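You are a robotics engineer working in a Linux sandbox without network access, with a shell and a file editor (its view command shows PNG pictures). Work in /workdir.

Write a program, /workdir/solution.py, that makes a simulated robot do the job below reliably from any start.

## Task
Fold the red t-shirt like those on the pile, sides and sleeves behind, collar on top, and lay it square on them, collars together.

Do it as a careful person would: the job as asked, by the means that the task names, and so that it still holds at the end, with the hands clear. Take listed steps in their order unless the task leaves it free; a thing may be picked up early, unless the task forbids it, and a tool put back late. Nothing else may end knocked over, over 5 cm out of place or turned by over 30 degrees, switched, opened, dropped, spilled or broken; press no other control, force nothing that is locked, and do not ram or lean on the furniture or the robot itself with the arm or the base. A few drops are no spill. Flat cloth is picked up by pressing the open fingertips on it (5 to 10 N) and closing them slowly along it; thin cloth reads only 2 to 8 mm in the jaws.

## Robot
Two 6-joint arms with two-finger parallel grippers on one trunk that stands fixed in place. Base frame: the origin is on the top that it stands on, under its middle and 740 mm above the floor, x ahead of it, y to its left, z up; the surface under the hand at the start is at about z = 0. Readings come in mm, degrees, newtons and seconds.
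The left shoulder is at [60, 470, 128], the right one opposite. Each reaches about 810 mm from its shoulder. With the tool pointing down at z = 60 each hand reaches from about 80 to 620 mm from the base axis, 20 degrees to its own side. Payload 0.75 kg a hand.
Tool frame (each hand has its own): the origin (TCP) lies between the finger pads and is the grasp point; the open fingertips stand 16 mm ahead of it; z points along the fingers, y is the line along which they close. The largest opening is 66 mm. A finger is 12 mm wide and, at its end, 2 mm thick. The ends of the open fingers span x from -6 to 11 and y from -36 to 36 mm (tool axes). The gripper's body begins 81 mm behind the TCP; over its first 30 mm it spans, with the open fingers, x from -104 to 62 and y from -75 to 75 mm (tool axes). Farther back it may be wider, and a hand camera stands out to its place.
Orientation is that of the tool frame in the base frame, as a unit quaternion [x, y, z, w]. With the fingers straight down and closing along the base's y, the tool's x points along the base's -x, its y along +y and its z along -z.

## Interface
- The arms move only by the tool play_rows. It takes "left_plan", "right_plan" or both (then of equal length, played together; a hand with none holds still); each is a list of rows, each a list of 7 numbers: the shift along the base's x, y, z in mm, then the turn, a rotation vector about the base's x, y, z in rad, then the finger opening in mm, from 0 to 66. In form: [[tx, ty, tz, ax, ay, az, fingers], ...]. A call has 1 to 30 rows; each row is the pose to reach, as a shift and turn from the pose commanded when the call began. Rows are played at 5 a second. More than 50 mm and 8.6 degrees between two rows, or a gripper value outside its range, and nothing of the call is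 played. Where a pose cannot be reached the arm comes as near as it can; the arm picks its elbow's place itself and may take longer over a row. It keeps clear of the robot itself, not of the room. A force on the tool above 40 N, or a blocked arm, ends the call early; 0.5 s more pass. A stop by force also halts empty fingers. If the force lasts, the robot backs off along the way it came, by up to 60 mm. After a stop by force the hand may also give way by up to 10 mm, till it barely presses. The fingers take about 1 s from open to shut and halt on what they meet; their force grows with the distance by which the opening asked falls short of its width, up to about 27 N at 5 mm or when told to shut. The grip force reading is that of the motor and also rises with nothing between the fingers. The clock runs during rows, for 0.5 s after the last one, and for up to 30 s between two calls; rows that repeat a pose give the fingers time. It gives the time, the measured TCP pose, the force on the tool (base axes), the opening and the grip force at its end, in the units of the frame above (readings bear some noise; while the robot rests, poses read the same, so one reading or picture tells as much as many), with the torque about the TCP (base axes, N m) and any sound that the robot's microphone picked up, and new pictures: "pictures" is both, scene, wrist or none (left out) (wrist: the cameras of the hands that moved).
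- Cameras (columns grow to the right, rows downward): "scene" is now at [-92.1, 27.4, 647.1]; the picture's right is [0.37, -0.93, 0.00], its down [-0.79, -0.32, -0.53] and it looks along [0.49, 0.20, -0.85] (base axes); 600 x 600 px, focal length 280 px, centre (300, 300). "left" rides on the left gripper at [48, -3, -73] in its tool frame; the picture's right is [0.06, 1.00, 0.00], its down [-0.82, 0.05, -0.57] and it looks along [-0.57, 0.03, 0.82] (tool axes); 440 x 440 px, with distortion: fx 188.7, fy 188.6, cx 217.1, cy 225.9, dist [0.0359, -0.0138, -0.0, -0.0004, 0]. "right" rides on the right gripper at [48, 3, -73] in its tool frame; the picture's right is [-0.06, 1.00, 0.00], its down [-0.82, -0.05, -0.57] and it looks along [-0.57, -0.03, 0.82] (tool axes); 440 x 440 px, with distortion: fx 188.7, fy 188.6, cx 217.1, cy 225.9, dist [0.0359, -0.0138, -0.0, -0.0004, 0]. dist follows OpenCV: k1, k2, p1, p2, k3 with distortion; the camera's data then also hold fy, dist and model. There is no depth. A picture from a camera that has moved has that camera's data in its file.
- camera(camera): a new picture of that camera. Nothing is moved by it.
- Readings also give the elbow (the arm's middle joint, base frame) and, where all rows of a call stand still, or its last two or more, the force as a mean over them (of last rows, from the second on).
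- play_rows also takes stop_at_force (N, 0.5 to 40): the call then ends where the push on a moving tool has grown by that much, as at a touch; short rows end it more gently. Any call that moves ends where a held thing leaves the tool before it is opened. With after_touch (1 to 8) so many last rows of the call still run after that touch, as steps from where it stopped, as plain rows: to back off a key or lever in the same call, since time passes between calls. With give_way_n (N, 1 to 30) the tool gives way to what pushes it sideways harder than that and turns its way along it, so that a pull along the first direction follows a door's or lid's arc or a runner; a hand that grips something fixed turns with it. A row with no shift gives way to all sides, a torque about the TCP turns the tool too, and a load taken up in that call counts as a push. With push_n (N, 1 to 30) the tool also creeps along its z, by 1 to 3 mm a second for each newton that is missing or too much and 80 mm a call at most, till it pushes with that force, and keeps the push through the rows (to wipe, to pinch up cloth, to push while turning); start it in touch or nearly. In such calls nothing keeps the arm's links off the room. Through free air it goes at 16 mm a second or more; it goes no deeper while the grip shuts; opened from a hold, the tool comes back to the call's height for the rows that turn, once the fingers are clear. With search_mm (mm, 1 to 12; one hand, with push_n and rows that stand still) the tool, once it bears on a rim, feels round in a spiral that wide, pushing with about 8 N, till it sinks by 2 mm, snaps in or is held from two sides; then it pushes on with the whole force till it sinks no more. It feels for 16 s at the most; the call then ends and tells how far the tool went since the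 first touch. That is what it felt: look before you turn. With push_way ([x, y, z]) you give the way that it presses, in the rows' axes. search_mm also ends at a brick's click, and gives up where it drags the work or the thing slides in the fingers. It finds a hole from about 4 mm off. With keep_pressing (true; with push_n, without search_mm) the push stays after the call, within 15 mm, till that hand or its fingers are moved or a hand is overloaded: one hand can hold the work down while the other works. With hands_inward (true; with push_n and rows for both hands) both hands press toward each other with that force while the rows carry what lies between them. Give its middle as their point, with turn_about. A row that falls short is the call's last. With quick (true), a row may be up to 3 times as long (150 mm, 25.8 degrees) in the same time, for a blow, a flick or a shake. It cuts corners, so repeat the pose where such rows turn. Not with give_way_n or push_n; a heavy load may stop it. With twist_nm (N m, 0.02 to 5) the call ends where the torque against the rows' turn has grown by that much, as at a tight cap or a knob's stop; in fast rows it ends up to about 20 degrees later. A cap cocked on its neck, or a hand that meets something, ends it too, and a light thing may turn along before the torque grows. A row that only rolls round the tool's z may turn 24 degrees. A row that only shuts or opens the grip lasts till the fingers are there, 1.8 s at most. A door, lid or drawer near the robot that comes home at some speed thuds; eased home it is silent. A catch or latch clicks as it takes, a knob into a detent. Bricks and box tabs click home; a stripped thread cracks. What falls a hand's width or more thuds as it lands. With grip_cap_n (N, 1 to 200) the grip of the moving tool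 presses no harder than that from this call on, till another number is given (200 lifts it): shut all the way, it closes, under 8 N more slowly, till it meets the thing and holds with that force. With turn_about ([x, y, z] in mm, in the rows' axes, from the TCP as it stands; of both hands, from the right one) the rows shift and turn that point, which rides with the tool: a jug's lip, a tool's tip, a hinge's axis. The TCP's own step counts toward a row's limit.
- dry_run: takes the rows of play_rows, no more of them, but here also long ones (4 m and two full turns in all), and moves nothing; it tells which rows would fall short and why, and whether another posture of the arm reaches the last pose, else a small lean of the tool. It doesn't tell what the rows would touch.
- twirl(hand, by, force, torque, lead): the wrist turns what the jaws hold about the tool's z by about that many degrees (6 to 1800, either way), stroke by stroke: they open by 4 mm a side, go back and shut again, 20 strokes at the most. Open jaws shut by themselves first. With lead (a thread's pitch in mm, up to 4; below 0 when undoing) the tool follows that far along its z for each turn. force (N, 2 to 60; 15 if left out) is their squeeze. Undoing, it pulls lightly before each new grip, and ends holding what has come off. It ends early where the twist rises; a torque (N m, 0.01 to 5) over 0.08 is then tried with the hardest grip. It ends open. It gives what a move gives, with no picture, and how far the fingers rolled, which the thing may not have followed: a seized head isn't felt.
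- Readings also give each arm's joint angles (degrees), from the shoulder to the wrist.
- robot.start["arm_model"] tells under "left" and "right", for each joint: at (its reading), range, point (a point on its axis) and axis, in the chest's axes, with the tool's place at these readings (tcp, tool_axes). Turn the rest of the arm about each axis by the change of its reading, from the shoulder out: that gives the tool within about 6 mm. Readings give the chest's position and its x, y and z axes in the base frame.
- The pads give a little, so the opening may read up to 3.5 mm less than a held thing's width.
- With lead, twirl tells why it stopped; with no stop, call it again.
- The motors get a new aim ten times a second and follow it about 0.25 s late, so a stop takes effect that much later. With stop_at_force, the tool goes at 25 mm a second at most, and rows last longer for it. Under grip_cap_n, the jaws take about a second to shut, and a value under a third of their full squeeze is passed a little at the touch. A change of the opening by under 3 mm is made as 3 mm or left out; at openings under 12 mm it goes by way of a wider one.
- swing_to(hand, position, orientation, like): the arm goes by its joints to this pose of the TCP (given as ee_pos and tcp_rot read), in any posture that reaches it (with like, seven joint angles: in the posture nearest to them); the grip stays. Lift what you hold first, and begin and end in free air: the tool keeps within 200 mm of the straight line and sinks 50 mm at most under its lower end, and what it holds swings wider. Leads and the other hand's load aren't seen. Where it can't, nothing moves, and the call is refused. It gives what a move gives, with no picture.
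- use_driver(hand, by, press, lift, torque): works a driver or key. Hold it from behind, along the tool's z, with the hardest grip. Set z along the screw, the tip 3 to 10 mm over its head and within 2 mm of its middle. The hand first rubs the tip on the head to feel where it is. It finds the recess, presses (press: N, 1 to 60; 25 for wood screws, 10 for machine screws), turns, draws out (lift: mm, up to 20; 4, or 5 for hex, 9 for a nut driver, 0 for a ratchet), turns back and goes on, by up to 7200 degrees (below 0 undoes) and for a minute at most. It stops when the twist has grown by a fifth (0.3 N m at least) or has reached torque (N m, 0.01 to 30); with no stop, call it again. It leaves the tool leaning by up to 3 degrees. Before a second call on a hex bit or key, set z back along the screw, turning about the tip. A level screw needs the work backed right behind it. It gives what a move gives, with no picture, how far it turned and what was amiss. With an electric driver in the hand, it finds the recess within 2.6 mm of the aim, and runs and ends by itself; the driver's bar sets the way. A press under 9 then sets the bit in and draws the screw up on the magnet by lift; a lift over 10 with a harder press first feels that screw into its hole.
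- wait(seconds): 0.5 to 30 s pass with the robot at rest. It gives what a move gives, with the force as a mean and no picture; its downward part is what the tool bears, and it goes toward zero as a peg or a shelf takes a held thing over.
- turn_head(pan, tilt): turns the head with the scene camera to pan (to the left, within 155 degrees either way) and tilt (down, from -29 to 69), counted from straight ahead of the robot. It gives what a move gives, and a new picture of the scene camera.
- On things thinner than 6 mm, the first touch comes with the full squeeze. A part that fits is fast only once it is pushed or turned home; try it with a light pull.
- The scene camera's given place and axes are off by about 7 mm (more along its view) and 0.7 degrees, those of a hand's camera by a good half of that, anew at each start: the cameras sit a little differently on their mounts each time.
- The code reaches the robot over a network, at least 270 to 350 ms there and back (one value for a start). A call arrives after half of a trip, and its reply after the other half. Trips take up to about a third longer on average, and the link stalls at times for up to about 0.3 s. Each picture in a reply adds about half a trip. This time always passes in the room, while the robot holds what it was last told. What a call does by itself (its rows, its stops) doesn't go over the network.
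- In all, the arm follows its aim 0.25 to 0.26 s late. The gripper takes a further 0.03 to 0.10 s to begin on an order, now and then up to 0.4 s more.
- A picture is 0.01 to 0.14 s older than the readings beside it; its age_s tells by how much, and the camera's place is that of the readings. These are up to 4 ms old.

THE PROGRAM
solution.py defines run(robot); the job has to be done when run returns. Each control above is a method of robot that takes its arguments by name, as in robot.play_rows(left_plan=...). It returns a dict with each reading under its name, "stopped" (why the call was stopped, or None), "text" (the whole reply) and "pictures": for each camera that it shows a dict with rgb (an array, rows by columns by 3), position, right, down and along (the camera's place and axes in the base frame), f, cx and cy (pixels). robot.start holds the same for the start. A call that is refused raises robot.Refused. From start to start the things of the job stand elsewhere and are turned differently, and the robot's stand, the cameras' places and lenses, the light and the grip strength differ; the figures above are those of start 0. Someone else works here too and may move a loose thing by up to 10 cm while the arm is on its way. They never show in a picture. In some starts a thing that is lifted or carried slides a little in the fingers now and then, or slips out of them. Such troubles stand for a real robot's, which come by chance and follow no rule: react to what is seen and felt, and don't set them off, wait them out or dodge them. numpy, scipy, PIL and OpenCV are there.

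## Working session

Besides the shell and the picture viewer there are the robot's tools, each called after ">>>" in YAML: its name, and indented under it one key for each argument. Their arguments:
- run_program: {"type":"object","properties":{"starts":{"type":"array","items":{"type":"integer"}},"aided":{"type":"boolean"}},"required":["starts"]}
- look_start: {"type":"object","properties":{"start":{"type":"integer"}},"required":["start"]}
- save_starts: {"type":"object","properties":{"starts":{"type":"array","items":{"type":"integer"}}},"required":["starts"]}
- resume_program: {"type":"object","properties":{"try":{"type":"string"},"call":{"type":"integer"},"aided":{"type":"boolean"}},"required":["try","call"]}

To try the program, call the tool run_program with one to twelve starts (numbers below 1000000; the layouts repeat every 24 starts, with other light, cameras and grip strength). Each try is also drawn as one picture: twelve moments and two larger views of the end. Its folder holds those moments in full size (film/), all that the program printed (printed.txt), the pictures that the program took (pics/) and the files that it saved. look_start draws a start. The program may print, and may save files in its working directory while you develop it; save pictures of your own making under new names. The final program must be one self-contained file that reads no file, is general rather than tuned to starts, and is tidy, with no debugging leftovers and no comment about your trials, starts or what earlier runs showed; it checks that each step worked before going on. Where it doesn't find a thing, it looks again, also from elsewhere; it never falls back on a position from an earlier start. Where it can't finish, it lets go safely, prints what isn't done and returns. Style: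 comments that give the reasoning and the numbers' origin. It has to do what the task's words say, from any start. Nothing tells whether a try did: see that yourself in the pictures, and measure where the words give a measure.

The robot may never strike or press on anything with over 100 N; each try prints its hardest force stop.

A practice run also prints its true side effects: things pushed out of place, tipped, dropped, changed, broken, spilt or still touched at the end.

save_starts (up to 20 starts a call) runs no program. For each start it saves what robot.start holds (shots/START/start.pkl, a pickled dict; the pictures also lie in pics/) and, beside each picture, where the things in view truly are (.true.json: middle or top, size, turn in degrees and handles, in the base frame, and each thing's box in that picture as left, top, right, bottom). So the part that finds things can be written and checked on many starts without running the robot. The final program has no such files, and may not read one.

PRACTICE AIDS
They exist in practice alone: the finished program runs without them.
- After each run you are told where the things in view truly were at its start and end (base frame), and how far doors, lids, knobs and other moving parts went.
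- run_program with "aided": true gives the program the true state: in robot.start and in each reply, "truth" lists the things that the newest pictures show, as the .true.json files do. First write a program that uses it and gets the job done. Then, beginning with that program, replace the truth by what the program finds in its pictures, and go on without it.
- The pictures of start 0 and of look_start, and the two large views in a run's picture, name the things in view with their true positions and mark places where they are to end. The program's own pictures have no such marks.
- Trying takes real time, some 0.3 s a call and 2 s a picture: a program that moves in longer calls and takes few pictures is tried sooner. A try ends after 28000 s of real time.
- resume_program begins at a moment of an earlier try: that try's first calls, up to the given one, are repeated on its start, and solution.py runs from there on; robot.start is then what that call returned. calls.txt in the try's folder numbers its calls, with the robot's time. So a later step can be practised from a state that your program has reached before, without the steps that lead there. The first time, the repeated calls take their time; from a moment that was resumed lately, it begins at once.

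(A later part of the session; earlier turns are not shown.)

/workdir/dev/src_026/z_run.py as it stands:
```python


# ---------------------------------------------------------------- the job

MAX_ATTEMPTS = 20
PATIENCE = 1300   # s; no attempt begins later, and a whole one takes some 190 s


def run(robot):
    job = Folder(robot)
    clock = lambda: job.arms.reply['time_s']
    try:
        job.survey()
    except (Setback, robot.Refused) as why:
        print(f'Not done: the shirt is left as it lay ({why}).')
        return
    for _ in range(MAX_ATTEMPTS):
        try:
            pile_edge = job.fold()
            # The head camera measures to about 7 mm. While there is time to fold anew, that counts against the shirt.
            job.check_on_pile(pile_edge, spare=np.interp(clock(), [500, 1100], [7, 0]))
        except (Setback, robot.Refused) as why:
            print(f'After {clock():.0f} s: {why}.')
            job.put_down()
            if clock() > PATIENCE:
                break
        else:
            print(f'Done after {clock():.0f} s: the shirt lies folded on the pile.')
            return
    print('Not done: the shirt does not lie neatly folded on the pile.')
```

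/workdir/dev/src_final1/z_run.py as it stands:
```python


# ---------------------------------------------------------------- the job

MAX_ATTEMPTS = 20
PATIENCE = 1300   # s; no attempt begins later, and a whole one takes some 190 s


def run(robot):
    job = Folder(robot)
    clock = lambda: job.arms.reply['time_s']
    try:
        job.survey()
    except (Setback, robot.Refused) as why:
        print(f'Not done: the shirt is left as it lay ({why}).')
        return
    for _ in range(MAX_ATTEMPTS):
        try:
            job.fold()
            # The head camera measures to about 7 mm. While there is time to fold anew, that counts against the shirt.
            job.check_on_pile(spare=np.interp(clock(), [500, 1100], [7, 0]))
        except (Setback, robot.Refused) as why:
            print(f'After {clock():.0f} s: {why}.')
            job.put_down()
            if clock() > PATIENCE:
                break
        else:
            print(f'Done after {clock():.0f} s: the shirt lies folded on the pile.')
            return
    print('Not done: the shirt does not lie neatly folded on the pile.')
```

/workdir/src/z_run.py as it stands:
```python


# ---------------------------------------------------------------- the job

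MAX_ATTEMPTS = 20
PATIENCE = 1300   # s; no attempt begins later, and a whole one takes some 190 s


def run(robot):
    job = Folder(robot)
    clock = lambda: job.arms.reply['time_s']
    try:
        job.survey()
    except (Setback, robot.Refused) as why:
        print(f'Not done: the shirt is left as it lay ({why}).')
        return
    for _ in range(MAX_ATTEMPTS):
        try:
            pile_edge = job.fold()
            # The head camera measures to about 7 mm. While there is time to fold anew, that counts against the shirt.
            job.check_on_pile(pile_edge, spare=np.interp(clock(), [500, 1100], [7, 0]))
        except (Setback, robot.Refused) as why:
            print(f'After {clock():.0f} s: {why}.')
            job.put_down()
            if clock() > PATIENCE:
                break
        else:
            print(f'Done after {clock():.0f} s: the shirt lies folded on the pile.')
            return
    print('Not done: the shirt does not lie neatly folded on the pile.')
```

```bash
cd /workdir && cat src/g_fold.py
```

```text
# ---------------------------------------------------------------- folding

MARKS = np.array([70, 150, 230, 310, 390])   # where the width is measured, down from the neck
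CREASES = np.interp(MARKS, [28, LENGTH], [SHOULDER_CREASE, HEM_CREASE])
FIRST_CREASE = np.interp(MARKS, [28, LENGTH], [SHOULDER_CREASE - DRIFT, HEM_CREASE])
ON_PILE = PILE_HEIGHT + 18   # the height of the folded shirt's edge there
PILE_EDGES = np.array([[-2, -93], [219, 93]])   # the outermost cloth of a shirt that lies square on the pile
BITE = 30   # how much of the hem, or of the half fold, is taken in the jaws
RIGHT_OF_PILE = np.array([[-60, 0], [280, 0], [280, 190], [-60, 190]])


def find_collar(view, pile, top, middle):
    """The frame of the collar near that place on the pile, and the error of its fit."""
    matcher = Matcher(view.cloth, view.known, both_sides(COLLAR))
    collar = min((matcher.polish(Frame(pile.place([top, middle + aside]), pile.angle + turn))
                  for aside in (-24, -8, 8, 24) for turn in (-6, 6)), key=matcher.cost)
    return collar, matcher.cost(collar)


def deepest_hollow(edge, where):
    """What sticks out of an outline leaves a hollow beside it, about three quarters as deep."""
    hull = cv2.convexHull(edge.astype(np.float32))
    return max((cv2.pointPolygonTest(hull, tuple(map(float, p)), True) for p in edge[where]), default=0)


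class Folder(Spreader):
    def __init__(self, robot):
        super().__init__(robot)
        # What has gone wrong in a fold partly comes back in the next, and is allowed for.
        self.narrower = 0
        # Down, across and turn. Stretched to the pile, the left arm ends too near, which turns the shirt.
        self.landing_error = np.array([0, 0, V('turn', 2.5)])

    def see(self, shape, guess, height, max_error, what):
        """Finds a shape at or near its expected frame; someone may have moved the shirt."""
        view = self.look(height)
        if not view.cloth.any():
            raise Setback('the shirt is out of sight')
        view.cloth = blobs(view.cloth)[0]
        matcher = Matcher(view.cloth, view.known, shape)
        moved = GRID[view.cloth].mean(0) - GRID[paint(guess.place(shape))].mean(0)
        guesses = [guess] + [Frame(guess.origin + moved, guess.angle + turn) for turn in (-12, 0, 12)]
        frame = min((matcher.polish(matcher.polish(f)) for f in guesses), key=matcher.cost)
        log('see', what, frame.origin.round(), round(frame.angle), 'from', guess.origin.round(), round(guess.angle), round(matcher.cost(frame), 1), log_extent(view.cloth, frame, 1, MARKS), log_extent(view.cloth, frame, 0, [-60, 0, 60]))
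        snap(what.replace(' ', '_'), view, frame.place(shape), box=(600, -60, 540, -200))
        state(self, 'seen')
        if matcher.cost(frame) > max_error:
            raise Setback(what + ' did not come out right')
        return view, frame

    def best_place(self, shape, hold, angles, wish, usable=lambda frame: True):
        """The frame in which a shape keeps clear of pile, pole, wall and the left arm's foot,
        with room for the left hand at its hold; wish gives the further cost of places."""
        from_pile = -depth_inside(paint(self.pile.place(FOLDED)))
        shape = resample(shape, 30)
        holds = square_grid(240, 8) + [200, 260]
        short = lambda need, have: np.maximum(0, need - have.reshape(len(holds), -1).min(1))
        best = []
        for angle in angles:
            turned = Frame([0, 0], angle)
            place = lambda p: holds[:, None] + turned.place(np.reshape(p, (-1, 2)) - hold)
            points = place(shape)
            cost = (4 * short(45, sample(from_pile, points)) + 3 * short(80, norms(points))
                    + 3 * short(130, norms(points - SHOULDER[LEFT][:2])) + 4 * short(200, norms(holds - SHOULDER[LEFT][:2]))
                    + 2 * short(55, self.table.far - points[..., 0]) + 0.15 * short(110, self.table.far - points[..., 0])
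                    + 4 * short(30, points[..., 0] - self.table.near) + wish(place, angle))
            best.append((cost.min(), Frame(holds[np.argmin(cost)] - turned.place(hold), angle)))
        frames = [frame for _, frame in sorted(best, key=lambda pair: pair[0])]
        return next(filter(usable, frames), frames[0])

    def lay_first_side(self):
        """Held by the ends of its crease, the first side hangs folded; drawn down toward the
        robot, the shirt comes to lie on its chest with that side on top."""
        span = dist(HEM_HOLD, SHOULDER_HOLD) + 18   # the soft arms need so much more to draw it taut
        frame = self.best_place(ONE_SIDE_IN, SHOULDER_HOLD, range(-112, -79, 4), lambda place, angle: (
            0.15 * norms(place([220, 0])[:, 0] - [280, 180]) + 0.3 * abs(angle + 92)))
        holds, outward = frame.place([SHOULDER_HOLD, HEM_HOLD]), frame.axes[1]
        # How high each hand is when the sleeve, or the hem's corner, meets the table.
        landing = np.array([SLEEVE_TIP[1] - SHOULDER_HOLD[1] - 22, HEM_CORNER[1] - HEM_HOLD[1]])

        def line(z):
            # The hands go back faster than they sink, which draws the cloth flat; a near wall cuts that short.
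            ends = holds + (15 + V('draw', 1.12) * (min(z, landing[0]) - 12)) * outward
            ends[:, 0] = np.minimum(ends[:, 0], self.table.far - 42 - 0.5 * np.maximum(0, landing - z))
            return ends.mean(0), azimuth(ends[0] - ends[1])
        leg = lambda z, tilt, speed: Leg(self.both(*line(z), span, z, tilt), speed, taut=True)
        middle, heading = line(landing[0])
        self.hang(middle - 20 * outward, span, heading, landing[0] + 75)
        state(self, 'hung %.0f' % self.span(), LEFT, RIGHT)
        self.carry(leg(landing[0] + 45, 0, 80), leg(landing[0], 0, 120), leg(landing[1], 8, 200),
                   leg(150, 18, 220), leg(70, 30, 220))
        self.carry(leg(22, 30, 120), leg(12, 30, 60))
        state(self, 'laid %.0f' % self.span(), LEFT, RIGHT)
        self.let_go(LEFT, RIGHT)
        return frame

    def see_first_side(self, guess):
        view, frame = self.see(OPEN_SIDE, guess, 3, 5.8, 'the first side')
        # The shoulder spreads when the shirt is turned over, so there it had better be narrow than wide.
        too_narrow = extent(view.cloth, frame, 1, MARKS)[:, 0] + FIRST_CREASE
        if too_narrow[:2].min() < -17 or np.abs(too_narrow).max() > 29:
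            # A tilted hand gathers more cloth on one side, and will do so again.
            for hand, error in zip(HANDS, too_narrow[[0, -1]]):
                self.crease_error[hand] = np.clip(self.crease_error[hand] + error / 2, -10, 10)
            raise Setback('the first side is folded askew')
        return view, frame

    def fold_second_side(self, view, frame):
        """Turns the far side over by its sleeve and its hem."""
        holds = {RIGHT: [419, 139], LEFT: [118, 226]}
        # The first side's shoulder rolls in to 62 mm. Where it differs, the second side makes up for part
        # of that; for all of it, the collar would leave the middle.
        wider = 0.4 * (extent(view.cloth, frame, 1, [60, 350])[:, 0] + [62, HEM_CREASE]) - self.narrower
        self.pinch(view, {h: Grip(frame.place(p), frame.angle + 90, 90, frame.angle - 90, slack=50)
                          for h, p in holds.items()})
        outward = frame.axes[1]
        # The pinches draw the shirt 13 mm their way, and the sleeve's bend rolls in further.
        creases = dict(zip(HANDS, wider + [SHOULDER_CREASE + DRIFT + V('sleeve_more', 21), HEM_CREASE - V('hem_less', 3)]))
        log('creases', creases)
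        legs = []
        for part in (0.15, 0.35, 0.5, 0.65, 0.85, 1):
            goals = {}
            for hand, (down, out) in holds.items():
                pose = self.arms.pose(hand)
                gathered = 6 + 14 * abs(way(pose.yaw + 90) @ outward)
                arm = out - creases[hand] - gathered
                across = creases[hand] + arm * math.cos(math.pi * part) + gathered * (1 - part) ** 2
                z = 0.8 * arm * math.sin(math.pi * part) + (18 if hand == RIGHT else 28) * min(1, 2 * part)
                goals[hand] = to(self.aim(hand, frame.place([down, across]), z),
                                 lean=(1 - part) * pose.lean + part * 35 * outward)
            legs.append(Leg(goals, 160))
        self.carry(*legs[:-1])
        self.carry(legs[-1])
        state(self, 'flap', LEFT, RIGHT)
        self.let_go(LEFT, RIGHT)
        return Frame(frame.origin + 13 * outward, frame.angle)

    def see_strip(self, guess):
        view, frame = self.see(STRIP, guess, 8, 6.5, 'the second side')
        too_wide = np.diff(extent(view.cloth, frame, 1, MARKS))[:, 0] - 2 * CREASES
        if too_wide[:3].max() > 26 or too_wide.max() > 36 or too_wide[:3].min() < -28:
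            raise Setback('the sides are not folded to the width of the pile')
        return view, frame

    def end_grips(self, frame, down, sides, inset, **how):
        """Grips near both corners of the far end, with the inner fingertips at `down`."""
        return {hand: Grip(frame.place([down + how['gap'] / 2, side - SIDE[hand] * inset]), frame.angle, frame.angle + 90,
                           frame.angle + 180 + 45 * SIDE[hand], slack=12, width=55, **how)
                for hand, side in zip(HANDS, sides[::-1])}

    def hem_grips(self, frame, down, sides):
        # On a slanting strip the fold ends near the pole. There the right wrist cannot make
        # room, so the left hand must have its wide side away from it.
        heading = frame.angle + 90
        return self.end_grips(frame, down, sides, 17, gap=40, thick=12, least=ONE_PLY, heading=heading,
                              facing=heading if heading < 72 else None)

    def hem_in_reach(self, frame, spare):
        frames = (Frame(frame.origin + off, frame.angle) for off in ([spare, 0], [0, spare], [0, -spare]))
        return all(self.choose_poses(self.hem_grips(f, LENGTH - BITE, [-HEM_CREASE, HEM_CREASE])) for f in frames)

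    def turn_strip(self, view, frame):
        """Both hands reach both ends of the strip only if it points ahead. Two fingertips press
        on it and slide it round, the hem away from the robot, drawing it a little taut."""
        spots = {LEFT: np.array(V('spot', [95, 15])), RIGHT: np.array([350, -35])}
        reach = lambda place, points: norms(place(points) - SHOULDER[RIGHT][:2]).max(1)
        goal = self.best_place(STRIP, [44, 57], range(-36, 1, 4), lambda place, angle: (
            0.5 * np.maximum(600, reach(place, [[44, -57], [427, -57]])) + 0.3 * abs(angle)
            + 2 * np.maximum(0, place([[427, -57], [427, 57]])[..., 0].max(1) - self.table.far + 104)
            + 0.3 * np.maximum(0, 70 - place([0, 0])[:, 0, 0])), lambda frame: self.hem_in_reach(frame, 10))
        frames = [frame]
        for part in (1 / 3, 2 / 3):
            middle = (1 - part) * frame.place([220, 0]) + part * goal.place([220, 0])
            frames.append(self.best_place(STRIP, spots[LEFT], [frame.angle + part * (goal.angle - frame.angle)],
                                          lambda place, angle: 0.5 * norms(place([220, 0])[:, 0] - middle)))
        frames.append(goal)
        goals = lambda k, z: {h: to(self.aim(h, frames[k].place(spots[h] - [SIDE[h] * 2.5 * k, 0]), z[h]),
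                                    frames[k].angle + 90 * (h == RIGHT), gap=0) for h in HANDS}
        self.approach({h: self.arms.goal_pose(self.arms.pose(h), g) for h, g in goals(0, {LEFT: 50, RIGHT: 40}).items()})
        press = dict(push_n=5, push_way=[0, 0, -1])
        for hand in HANDS:
            self.arms.move(Leg({hand: goals(0, {LEFT: 28, RIGHT: 20})[hand]}, 50), Leg(rows=7), **press)
        z = {h: self.place_of(h)[2] for h in HANDS}
        self.arms.move(*(Leg(goals(k, z), 110, rows=3, taut=True) for k in range(1, len(frames))), **press)
        state(self, 'slid', LEFT, RIGHT)
        self.arms.move(Leg({h: to(by=[0, 0, 60]) for h in HANDS}, 150))
        return goal

    def far_end(self, view, frame):
        """How far down the inner fingertips go to pinch the far end, and where its sides are."""
        sides = extent(view.cloth, frame, 1, [extent(view.cloth, frame, 0, [0])[0, 1] - 45])[0]
        return extent(view.cloth, frame, 0, sides + [21, -21])[:, 1].mean() - BITE, sides

    def fold_in_half(self, view, frame):
        """Lays the hem on the shoulders, which makes the shirt as long as those on the pile."""
        heading = frame.angle + 90
        down, sides = self.far_end(view, frame)
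        self.pinch(view, self.hem_grips(frame, down, sides))
        span, across, last = self.span() + 4, sides.mean(), V('hem_at', 35) + BITE

        def leg(part, z, tilt, speed=180):
            middle = frame.place([down + part * (last - down), across * (1 - part)])
            return Leg(self.both(middle, heading, span, z, tilt), speed)
        self.carry(leg(0.04, 50, 0, 120), leg(0.2, 125, 4), leg(0.45, 165, 14), leg(0.7, 145, 24), leg(0.88, 90, 30))
        self.carry(leg(0.97, 48, 33, 120), leg(1, 26, 33, 60))
        state(self, 'halved', LEFT, RIGHT)
        log('leans', [(round(self.arms.pose(h).yaw), self.arms.pose(h).lean.round().tolist()) for h in HANDS], round(hands_gap({h: self.arms.pose(h) for h in HANDS})))
        self.let_go(LEFT, RIGHT)
        return Frame(frame.place([10, 0]), frame.angle)

    def see_package(self, guess):
        return self.see(FOLDED, guess, 15, 7, 'the half fold')

    def put_on_pile(self, view, frame):
        """Lifted by its fold and laid down toward the robot, the shirt turns over. If it lands
        off the pile's middle or askew, it is lifted again before the hands let go."""
        ends = extent(view.cloth, frame, 0, [-53, 53]).mean(0)
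        edges = extent(view.cloth, frame, 1, [60, 110, 160])
        down, sides = self.far_end(view, frame)
        heading = lambda: wrap(self.pile.angle + 180) + 90
        # A flap that the jaws miss would sag and open the side. So they go well onto the upper half,
        # and their far tips go lower by the 8 mm of the pressed shirt, to scoop up all plies.
        self.pinch(view, self.end_grips(frame, down, sides, V('inset', 19), gap=44, thick=24, least=ALL_PLIES,
                                        heading=heading(), scoop=V('scoop', 11)), tries=2)
        span, across, hang = self.span() + 4, sides.mean(), down - ends[0]
        # The collar lands a little too far and is drawn flat, till the middles match.
        last = down - ends.mean() + FOLDED_LENGTH / 2 + V('further', 9)
        first = last - hang - V('drag', 6)
        here = lambda back, z: Leg(self.both(frame.place([down - back, across]), frame.angle + 90, span, z), 150)

        def over(part, z, tilt, speed, **how):
            # The hanging end misses three times as far sideways as the hands do.
            error = self.landing_error * [1, 1 - 2 * part / 3, 1]
            middle = self.pile.place([first + part * (last - first), edges.mean() - across] - error[:2])
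            return Leg(self.both(middle, heading() - error[2], span, PILE_HEIGHT + z, tilt), speed, **how)
        arc = [(0, hang + 35, 0, 60), (0, hang + 5, 0, 60), (0.3, 0.82 * hang, 10, 110), (0.62, 0.56 * hang, 25, 130),
               (0.85, 0.34 * hang, 35, 130), (0.96, 38, 35, 100), (1, 18, 35, 60)]
        self.carry(here(15, 70), here(90, hang + 20), here(90, hang + 105), over(0, hang + 65, 0, 150, taut=True, ease=True),
                   over(*arc[0]), pictures='scene')
        state(self, 'lifted', LEFT, RIGHT)
        snap_raw('lifted', self.picture())
        pile = self.pile_now(3.5)
        log('pile now', self.pile.local(pile.origin).round(), round(wrap(pile.angle - self.pile.angle)))
        if dist(pile.origin, self.pile.origin) > 20:   # someone has moved it meanwhile
            self.arms.room.pile = pile
        for tries_left in (2, 1, 0):
            self.carry(over(*arc[0], taut=True), *(over(*point) for point in arc[1:-2]))
            self.carry(*(over(*point) for point in arc[-2:]), pictures='scene')
            state(self, 'placed %.0f %.0f' % (hang, last), LEFT, RIGHT)
            miss = self.landing_miss(np.ptp(ends), np.ptp(edges[0]))
            good = (np.abs(miss) < [11, 11, 7]).all()
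            if tries_left and not good:
                self.carry(*(over(*point) for point in arc[-2::-1]))
            # A turned hold also drags the collar aside, and turns it by a third more than it is turned itself.
            self.landing_error += [miss[0], miss[1] + 0.5 * miss[2], 0.75 * miss[2]]
            if good:
                break
        self.landing_error *= [0.6, 0.6, 0.8]   # the share that comes from the arms and not from this fold
        log('leans', [self.arms.pose(h).lean.round() for h in HANDS], round(hands_gap({h: self.arms.pose(h) for h in HANDS})))
        self.let_go(LEFT, RIGHT)

    def landing_miss(self, length, width):
        """How far down and across the collar's end has landed from where it centres the shirt on the
        pile, and how much it is turned. The left arm may hide the left edge; turned over, the shirt
        is longer and wider."""
        view = self.look(ON_PILE)
        snap('held', view, self.pile.place(FOLDED), around=self.pile.place([108, 0]))
        points = self.pile.local(GRID[morph(view.cloth, cv2.MORPH_OPEN, 6)])
        if not len(points):
            return np.zeros(3)
        top = points[:, 0].min()
        across = points[points[:, 0] < top + 70, 1]
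        middle = across.max() - max(np.ptp(across), width + 12) / 2
        # The shoulders slope, so that end had better lie a little far than short.
        miss = np.array([top + (length + 14) / 2 + 3, middle]) - PILE_EDGES.mean(0)
        collar, error = find_collar(view, self.pile, top, middle)
        log('miss', miss.round(), 'turn', round(wrap(collar.angle - self.pile.angle)), round(error, 1), 'half', round(length), round(width), 'with', self.landing_error.round(1))
        return np.clip([*miss, wrap(collar.angle - self.pile.angle) * (error < 5)], [-30, -30, -16], [30, 30, 16])

    def look_down_on_right(self, colour):
        """The head camera looks at the pile from its left and misses what hangs down on its right.
        Gives the outline of the cloth there, as the right hand's camera sees it from straight above."""
        tip = at(self.pile.place([FOLDED_LENGTH / 2, 57]), 210)   # the camera is 48 mm farther right
        yaw = bearing(RIGHT, tip) + wrap(self.pile.angle - 90 - bearing(RIGHT, tip))
        self.approach({RIGHT: Pose(RIGHT, tip, yaw, gap=66)}, 'wrist')
        view = View(self.picture(RIGHT), PILE_HEIGHT, self.table)
        edge = self.pile.local(outline(morph(getattr(view, colour), cv2.MORPH_OPEN, 6) & paint(self.pile.place(RIGHT_OF_PILE))))
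        snap('side' + colour, view, self.pile.place(edge) if len(edge) else None, around=self.pile.place([108, 60]))
        self.park(RIGHT)
        return edge

    def pile_edge(self):
        """The line of the bare pile's right edge in that view. The hand's camera errs by some
        degrees, but alike in the same pose."""
        edge = self.look_down_on_right('blue')
        side = edge[(edge[:, 0] > 45) & (edge[:, 0] < 180) & (edge[:, 1] > 45)]
        return np.polyfit(*side.T, 1) if len(side) > 30 else [0, FOLDED_WIDTH / 2]

    def check_on_pile(self, pile_edge, spare):
        """Measures the shirt against the pile as it was seen before. The task allows 25 mm for size
        and edges and 15 mm for what sticks out; spare is kept back for the doubt in the measure."""
        state(self, 'end'); log_truth(self)
        view, frame = self.see(FOLDED, self.pile, ON_PILE, 7.5, 'the shirt on the pile')
        edge = self.pile.local(outline(view.cloth))
        top = edge[:, 0].min()
        off = np.array([edge.min(0), edge.max(0)]) - PILE_EDGES
        hollow = deepest_hollow(edge, edge[:, 0] > top + 25)
        right = self.look_down_on_right('cloth')
        log('right side', 'head', off[1, 1].round(), round(hollow), 'line', np.round(pile_edge, 2), *([(right[:, 1] - np.polyval(pile_edge, right[:, 0])).max().round(), round(deepest_hollow(right, (right > [top + 25, 70]).all(1)))] if len(right) else []))
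        if len(right):
            off[1, 1] = max(off[1, 1], (right[:, 1] - np.polyval(pile_edge, right[:, 0])).max() - V('bulge', 4))
            hollow = max(hollow, deepest_hollow(right, (right > [top + 25, 70]).all(1)))
        # A fold's error in width grows by a third as it is turned over; a third of it comes back in the next.
        self.narrower = np.clip(self.narrower + (off[1, 1] - off[0, 1]) / 4, -10, 10)
        shoulders = edge[edge[:, 0] < top + 70, 1]
        middle = (shoulders.min() + shoulders.max()) / 2
        collar, collar_error = find_collar(view, self.pile, top, middle)
        aside, turn = self.pile.local(collar.place(COLLAR[0]))[1] - middle, wrap(collar.angle - self.pile.angle)
        log('final size', np.diff(off, axis=0).ravel().round(), 'turn', round(turn), 'off', off.round().T.tolist(), 'hollow', round(hollow), 'collar', round(aside), round(collar_error, 1))
        snap('final', view, self.pile.place(FOLDED), around=self.pile.place([108, 0]))
        # The pile may have been moved meanwhile. Its side alone shows as a band of up to 15 mm.
        uncovered = morph(view.blue, cv2.MORPH_OPEN, 15 + 25) & morph(view.cloth, cv2.MORPH_DILATE, 30)
        faults = {
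            'the shirt does not lie square on the pile': np.abs(off).max() > 25 - spare or abs(turn) > 12 - spare / 3,
            'the shirt is not the size of the others': np.abs(off[1] - off[0]).max() > 25 - spare / 2,
            'something sticks out of the folded shirt': hollow > 12 - spare / 2,
            'the shirt does not cover the pile': uncovered.any(),
            'the chest is not on top': not shows_print(view, frame),
            'the collar does not lie open in the middle': collar_error > 2.5 or abs(aside) > 25 - 0.7 * spare}
        print(f'On the pile: edges off by {np.abs(off).max():.0f} mm, size by {np.abs(off[1] - off[0]).max():.0f} mm, '
              f'collar by {abs(aside):.0f} mm and {abs(turn):.0f} degrees; sides straight within {hollow:.0f} mm.')
        if any(faults.values()):
            raise Setback(', and '.join(fault for fault, found in faults.items() if found))

    def step(self, see, act, frame):
        """Looks whether the last step worked, and does the next; again if it spoilt nothing."""
        for tries_left in (2, 1, 0):
            view, frame = see(frame)
            try:
                frame = act(view, frame)
                self.stand_back()
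                return frame
            except Setback:
                log('SETBACK in step', sys.exc_info()[1])
                if not tries_left:
                    raise
                self.put_down()

    def fold(self):
        """From any heap to the pile; gives the line of the pile's right edge for the check."""
        self.spread()
        frame = self.lay_first_side()
        self.stand_back()
        frame = self.step(self.see_first_side, self.fold_second_side, frame)
        for _ in range(2):
            frame = self.step(self.see_strip, self.turn_strip, frame)
            if self.hem_in_reach(self.see_strip(frame)[1], 0):
                break
        frame = self.step(self.see_strip, self.fold_in_half, frame)
        pile_edge = self.pile_edge()
        self.step(self.see_package, self.put_on_pile, frame)
        return pile_edge
```

```bash
cd /workdir && cat tools/snaps.py; ls runs | tail -3; ls runs/$(ls runs | tail -1) | head; cat tools/final.py
```

```text
# usage: snaps.py run tag[,nth] ... : tiles the debug snapshots; one row per start unless -c is given
import argparse,re
exec(open('/workdir/tools/lib2.py').read())
ap=argparse.ArgumentParser(); ap.add_argument('run',type=int); ap.add_argument('tags',nargs='+'); ap.add_argument('-s',default=''); ap.add_argument('-c',type=int,default=0)
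ap.add_argument('-k',type=float,default=1); ap.add_argument('-o',default='out/a.png'); ap.add_argument('-p',action='store_true')
a=ap.parse_args(); ims=[]
for d in runs(a.run):
    if a.s and str(num(d)) not in a.s.split(','): continue
    for tag in a.tags:
        t,_,n=tag.partition(','); fs=sorted(f for f in glob.glob(d+'/snap_*.jpg') if re.fullmatch(t,os.path.basename(f)[9:-4]))
        if n: fs=fs[int(n):][:1]
        for f in fs: ims.append(label(cv2.imread(f)[:,:,::-1].copy(),f'{num(d)} {os.path.basename(f)[5:-4].lstrip("0")}',0.42))
        if not fs and a.p: ims.append(np.zeros((10,10,3),np.uint8))
tile(ims,a.c or 4,a.o,a.k)
026_start163
026_start164
026_start166
calls.txt
film
film.png
log.txt
pics
printed.txt
snap_001_top.jpg
snap_002_corner.jpg
snap_003_pinchl.jpg
snap_004_trail.jpg
# builds the clean solution.py from src
import re,glob,ast
s=''.join(open(f).read() for f in sorted(glob.glob('/workdir/src/[a-x]_*.py'))+['/workdir/src/z_run.py'])
DEBUG=('log','state','snap','snap_raw','snap_pinch','snap_wrist','log_truth')
def only_debug(line):
    try: body=ast.parse(line.strip()).body
    except SyntaxError: return False
    if len(body)==1 and isinstance(body[0],ast.If): body=body[0].body
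    return bool(body) and all(isinstance(b,ast.Expr) and isinstance(b.value,ast.Call) and getattr(b.value.func,'id','') in DEBUG for b in body)
s='\n'.join(l for l in s.split('\n') if not only_debug(l))
s=re.sub(r"V\('\w+', (\[[^\]]*\]|[-\d.]+)\)",r'\1',s)
s=re.sub(r'\n+(# -{20})',r'\n\n\n\1',s)
assert not re.search(r'\b(%s|V|log_extent)\('%'|'.join(DEBUG),s)
open('/workdir/solution.py','w').write(s); compile(s,'solution.py','exec'); print(len(s.split('\n')),'lines, longest',max(map(len,s.split('\n'))))
```

```bash
cd /workdir && python3 tools/snaps.py 26 final -c 4 && grep -H -E "final size|miss |right side" runs/026_*/printed.txt runs/026_*/log.txt 2>/dev/null | sed 's/runs\/026_start//' | head -70
```

```text
123/log.txt:182.7 #55 miss [12. 10.] turn 3 1.5 half 218 161 with [0.  0.  2.5]
123/log.txt:194.2 #58 miss [-0. -1.] turn -2 1.0 half 218 161 with [12.  11.8  4.6]
123/log.txt:203.6 #62 right side head 5.0 8 line [-0.13 90.88] 3.0 6
123/log.txt:203.6 #62 final size [-1. 12.] turn -1 off [[-9.0, -10.0], [-7.0, 5.0]] hollow 8 collar 8 1.1
124/log.txt:169.5 #55 miss [-4. 19.] turn -7 2.0 half 221 155 with [0.  0.  2.5]
124/log.txt:180.8 #58 miss [-2.  1.] turn 0 0.9 half 221 155 with [-3.6 15.  -3. ]
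124/log.txt:190.8 #62 right side head 3.0 11 line [ -0.12 101.94] 9.0 3
124/log.txt:190.8 #62 final size [ 1. 18.] turn 0 off [[-9.0, -8.0], [-14.0, 5.0]] hollow 11 collar 5 1.0
127/log.txt:178.0 #55 miss [-2. 15.] turn -6 0.9 half 212 157 with [0.  0.  2.5]
127/log.txt:189.9 #58 miss [-3. -3.] turn 1 1.5 half 212 157 with [-1.9 12.2 -2.2]
127/log.txt:200.1 #62 right side head -12.0 7 line [-8.0000e-02  1.0352e+02] -6.0 3
127/log.txt:200.1 #62 final size [1. 2.] turn 1 off [[-7.0, -6.0], [-12.0, -10.0]] hollow 7 collar 8 1.7
128/log.txt:193.4 #60 miss [-0. 12.] turn -2 1.0 half 217 167 with [0.  0.  2.5]
128/log.txt:205.0 #63 miss [-3. -0.] turn 3 0.5 half 217 167 with [-0.3 11.5  1.2]
128/log.txt:215.2 #67 right side head 1.0 13 line [-8.00e-02  1.03e+02] 7.0 3
128/log.txt:215.2 #67 final size [14. 24.] turn 3 off [[-10.0, 4.0], [-21.0, 3.0]] hollow 13 collar -8 0.5
129/log.txt:182.8 #55 miss [-12.  -6.] turn 7 1.5 half 206 160 with [0.  0.  2.5]
129/log.txt:194.6 #58 miss [-6.  3.] turn 3 1.1 half 206 160 with [-11.5  -2.2   7.8]
129/log.txt:204.8 #62 right side head 4.0 6 line [-0.1  79.87] 12.0 3
129/log.txt:204.8 #62 final size [-7.  6.] turn 3 off [[-7.0, -14.0], [2.0, 8.0]] hollow 6 collar -14 1.3
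131/log.txt:167.5 #55 miss [ 2. -8.] turn 5 1.1 half 218 162 with [0.  0.  2.5]
131/log.txt:177.7 #59 right side head -12.0 4 line [-1.0000e-02  1.1172e+02] -9.0 3
131/log.txt:177.7 #59 final size [ 7. -7.] turn 6 off [[-5.0, 2.0], [-5.0, -12.0]] hollow 4 collar -26 1.2
157/log.txt:179.1 #61 miss [-5. 10.] turn -3 1.7 half 218 150 with [0.  0.  2.5]
157/log.txt:188.8 #65 right side head 4.0 11 line [-0.13 95.77] 2.0 3
157/log.txt:188.8 #65 final size [ 1. -9.] turn -3 off [[-12.0, -11.0], [13.0, 4.0]] hollow 11 collar 11 1.4
158/log.txt:175.1 #55 miss [-1. 16.] turn -6 0.7 half 204 151 with [0.  0.  2.5]
158/log.txt:185.9 #58 miss [-1.  5.] turn -4 0.6 half 204 151 with [-0.6 13.  -1.8]
158/log.txt:196.3 #62 right side head 4.0 8 line [-5.0000e-02  1.1252e+02] 4.0 3
158/log.txt:196.3 #62 final size [-3.  6.] turn -4 off [[-2.0, -4.0], [-2.0, 4.0]] hollow 8 collar -8 0.7
160/log.txt:178.0 #55 miss [4. 5.] turn 2 2.2 half 210 163 with [0.  0.  2.5]
160/log.txt:187.7 #59 right side head 3.0 8 line [-2.000e-02  8.783e+01] 5.0 1
160/log.txt:187.7 #59 final size [-9.  1.] turn 1 off [[-1.0, -10.0], [2.0, 3.0]] hollow 8 collar 5 2.1
163/log.txt:185.6 #61 miss [ 5. 12.] turn 2 0.6 half 223 153 with [0.  0.  2.5]
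163/log.txt:197.6 #64 miss [-2.  3.] turn 3 0.8 half 223 153 with [ 5.  13.   3.7]
163/log.txt:206.9 #68 right side head 1.0 7 line [-8.0000e-02  1.0036e+02] 6.0 4
163/log.txt:206.9 #68 final size [ 2. 10.] turn 3 off [[-11.0, -8.0], [-8.0, 2.0]] hollow 7 collar -13 0.8
164/log.txt:186.6 #55 miss [11. 20.] turn 5 1.4 half 218 159 with [0.  0.  2.5]
164/log.txt:198.6 #58 miss [ 1. 14.] turn 4 0.7 half 218 159 with [10.5 22.3  6.1]
164/log.txt:210.5 #61 miss [ 3. 10.] turn 2 1.1 half 218 159 with [11.5 37.6  8.7]
164/log.txt:220.8 #65 right side head 2.0 5 line [-6.000e-02  9.409e+01] 3.0 2
164/log.txt:220.8 #65 final size [-1. 10.] turn 2 off [[-7.0, -8.0], [-8.0, 2.0]] hollow 5 collar 11 0.8
166/log.txt:177.7 #58 miss [ -4. -12.] turn 2 2.0 half 216 159 with [0.  0.  2.5]
166/log.txt:189.5 #61 miss [-2. -3.] turn 0 1.4 half 216 159 with [ -4.  -11.6   3.8]
166/log.txt:199.6 #65 right side head -11.0 14 line [-9.0000e-02  1.0026e+02] -6.0 5
166/log.txt:199.6 #65 final size [-2.  6.] turn 1 off [[-8.0, -10.0], [-16.0, -10.0]] hollow 14 collar -2 1.4
```

View /workdir/out/a.png

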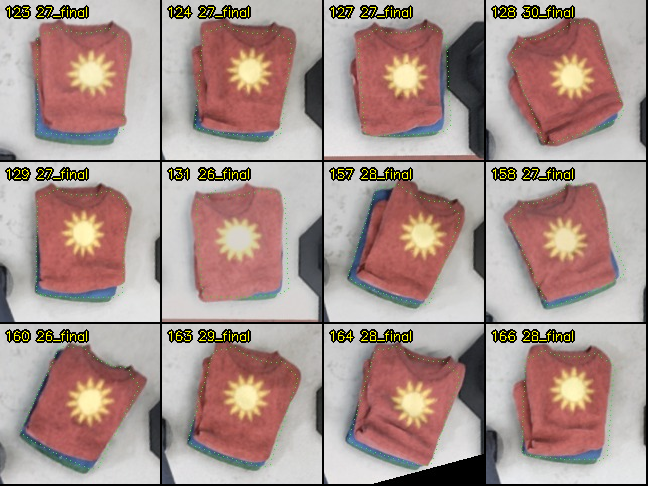

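```bash
cd /workdir && grep -H -i -E "truth|true" runs/026_*/log.txt | sed 's/runs\/026_start//' | head -30; cat src/a_head.py; sed -n 1,80p src/y_debug.py | grep -n -A14 "def log_truth"
```

```text
123/log.txt:198.9 #60 TRUTH {"name": "red t-shirt", "centre": [180.0, -164.0, 56.0], "corners": [[283.0, -256.0, 37.0], [280.0, -81.0, 65.0], [93.0, -92.0, 53.0], [89.0, -245.0, 59.0]], "top_z": 78.0, "own_corners": [[269.0, -102.0, 56.0], [268.0, -199.0, 47.0], [233.0, -102.0, 60.0], [215.0, -211.0, 57.0]], "lies_open": 0.26, "neck": [292.0, -175.0, 43.0]}
123/log.txt:198.9 #60 TRUTH {"name": "folded blue t-shirt", "centre": [182.0, -163.0, 31.0], "size": [189.0, 229.0, 21.0], "yaw": -92.0, "tilt": 0, "foot_top_z": [21.0, 42.0]}
123/log.txt:198.9 #60 TRUTH {"name": "folded green t-shirt", "centre": [180.0, -174.0, 10.0], "size": [189.0, 229.0, 21.0], "yaw": -95.0, "tilt": 0, "foot_top_z": [-2.0, 22.0]}
124/log.txt:186.0 #60 TRUTH {"name": "red t-shirt", "centre": [80.0, -210.0, 54.0], "corners": [[197.0, -133.0, 47.0], [-9.0, -125.0, 56.0], [-25.0, -274.0, 64.0], [184.0, -322.0, 37.0]], "top_z": 76.0, "own_corners": [[158.0, -160.0, 45.0], [144.0, -254.0, 47.0], [162.0, -172.0, 53.0], [152.0, -204.0, 46.0]], "lies_open": 0.29, "neck": [196.0, -233.0, 33.0]}
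124/log.txt:186.0 #60 TRUTH {"name": "folded blue t-shirt", "centre": [79.0, -213.0, 31.0], "size": [189.0, 229.0, 21.0], "yaw": -97.0, "tilt": 0, "foot_top_z": [21.0, 42.0]}
124/log.txt:186.0 #60 TRUTH {"name": "folded green t-shirt", "centre": [76.0, -228.0, 10.0], "size": [189.0, 229.0, 21.0], "yaw": -100.0, "tilt": 0, "foot_top_z": [-2.0, 22.0]}
127/log.txt:195.2 #60 TRUTH {"name": "red t-shirt", "centre": [21.0, -233.0, 57.0], "corners": [[131.0, -160.0, 45.0], [-72.0, -159.0, 75.0], [-64.0, -301.0, 72.0], [131.0, -334.0, 42.0]], "top_z": 82.0, "own_corners": [[85.0, -187.0, 44.0], [117.0, -231.0, 49.0], [84.0, -175.0, 59.0], [63.0, -252.0, 50.0]], "lies_open": 0.26, "neck": [134.0, -250.0, 43.0]}
127/log.txt:195.2 #60 TRUTH {"name": "folded blue t-shirt", "centre": [28.0, -253.0, 31.0], "size": [189.0, 229.0, 21.0], "yaw": -88.0, "tilt": 0, "foot_top_z": [21.0, 42.0]}
127/log.txt:195.2 #60 TRUTH {"name": "folded green t-shirt", "centre": [27.0, -260.0, 10.0], "size": [189.0, 229.0, 21.0], "yaw": -90.0, "tilt": 0, "foot_top_z": [-2.0, 22.0]}
128/log.txt:210.0 #65 TRUTH {"name": "red t-shirt", "centre": [120.0, -188.0, 55.0], "corners": [[259.0, -243.0, 37.0], [186.0, -75.0, 44.0], [6.0, -144.0, 53.0], [74.0, -290.0, 55.0]], "top_z": 81.0, "own_corners": [[160.0, -109.0, 44.0], [225.0, -194.0, 46.0], [185.0, -124.0, 51.0], [156.0, -160.0, 51.0]], "lies_open": 0.29, "neck": [235.0, -149.0, 43.0]}
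128/log.txt:210.0 #65 TRUTH {"name": "folded blue t-shirt", "centre": [134.0, -191.0, 31.0], "size": [189.0, 229.0, 21.0], "yaw": -71.0, "tilt": 0, "foot_top_z": [21.0, 42.0]}
128/log.txt:210.0 #65 TRUTH {"name": "folded green t-shirt", "centre": [137.0, -197.0, 10.0], "size": [189.0, 229.0, 21.0], "yaw": -73.0, "tilt": 0, "foot_top_z": [-2.0, 22.0]}
129/log.txt:199.8 #60 TRUTH {"name": "red t-shirt", "centre": [88.0, -187.0, 57.0], "corners": [[189.0, -278.0, 34.0], [191.0, -95.0, 49.0], [-9.0, -107.0, 57.0], [0.0, -265.0, 76.0]], "top_z": 80.0, "own_corners": [[164.0, -134.0, 43.0], [161.0, -256.0, 51.0], [152.0, -138.0, 66.0], [123.0, -214.0, 46.0]], "lies_open": 0.27, "neck": [204.0, -180.0, 39.0]}
129/log.txt:199.8 #60 TRUTH {"name": "folded blue t-shirt", "centre": [86.0, -187.0, 31.0], "size": [189.0, 229.0, 21.0], "yaw": -93.0, "tilt": 0, "foot_top_z": [21.0, 42.0]}
129/log.txt:199.8 #60 TRUTH {"name": "folded green t-shirt", "centre": [84.0, -198.0, 10.0], "size": [189.0, 229.0, 21.0], "yaw": -95.0, "tilt": 0, "foot_top_z": [-2.0, 22.0]}
131/log.txt:172.8 #57 TRUTH {"name": "red t-shirt", "centre": [65.0, -211.0, 57.0], "corners": [[186.0, -301.0, 43.0], [187.0, -128.0, 39.0], [-45.0, -141.0, 56.0], [-16.0, -291.0, 58.0]], "top_z": 80.0, "own_corners": [[126.0, -180.0, 46.0], [147.0, -245.0, 51.0], [129.0, -175.0, 57.0], [72.0, -222.0, 46.0]], "lies_open": 0.27, "neck": [183.0, -184.0, 43.0]}
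131/log.txt:172.8 #57 TRUTH {"name": "folded blue t-shirt", "centre": [78.0, -225.0, 31.0], "size": [189.0, 229.0, 21.0], "yaw": -87.0, "tilt": 0, "foot_top_z": [21.0, 42.0]}
131/log.txt:172.8 #57 TRUTH {"name": "folded green t-shirt", "centre": [79.0, -232.0, 10.0], "size": [189.0, 229.0, 21.0], "yaw": -90.0, "tilt": 0, "foot_top_z": [-2.0, 22.0]}
157/log.txt:184.3 #63 TRUTH {"name": "red t-shirt", "centre": [60.0, -203.0, 58.0], "corners": [[200.0, -196.0, 49.0], [-5.0, -101.0, 62.0], [-55.0, -231.0, 60.0], [144.0, -329.0, 31.0]], "top_z": 80.0, "own_corners": [[142.0, -194.0, 52.0], [122.0, -238.0, 49.0], [119.0, -204.0, 59.0], [134.0, -204.0, 51.0]], "lies_open": 0.26, "neck": [168.0, -263.0, 34.0]}
157/log.txt:184.3 #63 TRUTH {"name": "folded blue t-shirt", "centre": [64.0, -201.0, 31.0], "size": [189.0, 229.0, 21.0], "yaw": -109.0, "tilt": 0, "foot_top_z": [21.0, 42.0]}
157/log.txt:184.3 #63 TRUTH {"name": "folded green t-shirt", "centre": [59.0, -206.0, 10.0], "size": [189.0, 229.0, 21.0], "yaw": -112.0, "tilt": 0, "foot_top_z": [-2.0, 22.0]}
158/log.txt:191.0 #60 TRUTH {"name": "red t-shirt", "centre": [174.0, -178.0, 57.0], "corners": [[302.0, -237.0, 50.0], [235.0, -55.0, 45.0], [61.0, -139.0, 72.0], [108.0, -279.0, 50.0]], "top_z": 81.0, "own_corners": [[225.0, -99.0, 51.0], [250.0, -186.0, 52.0], [224.0, -119.0, 69.0], [215.0, -124.0, 62.0]], "lies_open": 0.26, "neck": [280.0, -141.0, 43.0]}
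158/log.txt:191.0 #60 TRUTH {"name": "folded blue t-shirt", "centre": [185.0, -183.0, 31.0], "size": [189.0, 229.0, 21.0], "yaw": -67.0, "tilt": 0, "foot_top_z": [21.0, 42.0]}
158/log.txt:191.0 #60 TRUTH {"name": "folded green t-shirt", "centre": [187.0, -191.0, 10.0], "size": [189.0, 229.0, 21.0], "yaw": -70.0, "tilt": 0, "foot_top_z": [-2.0, 22.0]}
160/log.txt:183.0 #57 TRUTH {"name": "red t-shirt", "centre": [104.0, -199.0, 58.0], "corners": [[231.0, -181.0, 51.0], [47.0, -90.0, 63.0], [-12.0, -222.0, 68.0], [154.0, -338.0, 49.0]], "top_z": 81.0, "own_corners": [[194.0, -191.0, 45.0], [162.0, -250.0, 61.0], [190.0, -189.0, 65.0], [148.0, -211.0, 67.0]], "lies_open": 0.26, "neck": [190.0, -259.0, 43.0]}
160/log.txt:183.0 #57 TRUTH {"name": "folded blue t-shirt", "centre": [107.0, -203.0, 31.0], "size": [189.0, 229.0, 21.0], "yaw": -118.0, "tilt": 0, "foot_top_z": [21.0, 42.0]}
160/log.txt:183.0 #57 TRUTH {"name": "folded green t-shirt", "centre": [100.0, -205.0, 10.0], "size": [189.0, 229.0, 21.0], "yaw": -121.0, "tilt": 0, "foot_top_z": [-2.0, 22.0]}
163/log.txt:202.6 #66 TRUTH {"name": "red t-shirt", "centre": [62.0, -186.0, 55.0], "corners": [[194.0, -137.0, 52.0], [0.0, -91.0, 49.0], [-46.0, -238.0, 63.0], [136.0, -312.0, 37.0]], "top_z": 78.0, "own_corners": [[161.0, -164.0, 46.0], [130.0, -216.0, 45.0], [147.0, -182.0, 56.0], [116.0, -181.0, 50.0]], "lies_open": 0.27, "neck": [179.0, -212.0, 39.0]}
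163/log.txt:202.6 #66 TRUTH {"name": "folded blue t-shirt", "centre": [63.0, -192.0, 31.0], "size": [189.0, 229.0, 21.0], "yaw": -108.0, "tilt": 0, "foot_top_z": [21.0, 42.0]}
163/log.txt:202.6 #66 TRUTH {"name": "folded green t-shirt", "centre": [58.0, -198.0, 10.0], "size": [189.0, 229.0, 21.0], "yaw": -110.0, "tilt": 0, "foot_top_z": [-2.0, 22.0]}
"""Folds the red t-shirt like those on the pile and lays it on them.

Lengths are in mm and angles in degrees, in the base frame unless said otherwise.
"""
import math

import cv2
import numpy as np
from scipy import ndimage, optimize
from scipy.spatial.transform import Rotation

LEFT, RIGHT = HANDS = ('left', 'right')
OTHER = {LEFT: RIGHT, RIGHT: LEFT}
SIDE = {LEFT: 1, RIGHT: -1}


class Setback(Exception):
    """A step did not work, but the shirt can be taken up again."""


def unit(v):
    v = np.asarray(v, float)
    return v / (np.linalg.norm(v) + 1e-9)


def way(angle):
    return np.array([math.cos(math.radians(angle)), math.sin(math.radians(angle))])


def azimuth(v):
    return math.degrees(math.atan2(v[1], v[0]))


def wrap(angle, period=360):
    return (angle + period / 2) % period - period / 2


def dist(a, b):
    return float(np.linalg.norm(np.asarray(a, float)[:2] - np.asarray(b, float)[:2]))


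def at(xy, z):
    return np.array([xy[0], xy[1], z], float)


30:def log_truth(job):
31-    for t in job.arms.reply.get('truth') or []:
32-        if t['name'].startswith(('red', 'folded')): log('TRUTH', json.dumps(t))
33-def _save(tag, im):
34-    SNAPS[0] += 1
35-    if JOB: cv2.imwrite('snap_%03d_%s.jpg' % (SNAPS[0], tag), np.ascontiguousarray(im[:, :, ::-1]), [cv2.IMWRITE_JPEG_QUALITY, 92])
36-def _draw(view, poly=None, dots=()):
37-    im = np.clip(view.rgb ** 0.8 * 200, 0, 255).astype(np.uint8); im[~view.seen] = 0
38-    if poly is not None:
39-        for p in resample(poly, 10): cv2.circle(im, tuple(int(v) for v in to_cell(p).round()), 0, (0, 255, 0), 1)
40-    for p in dots: cv2.circle(im, tuple(int(v) for v in to_cell(p).round()), 2, (0, 255, 255), -1)
41-    return im
42-def _crop(im, x1, x0, y1, y0):
43-    a, b = to_cell([x1, y1]).astype(int), to_cell([x0, y0]).astype(int)
44-    return im[max(a[1], 0):b[1], max(a[0], 0):b[0]]
```

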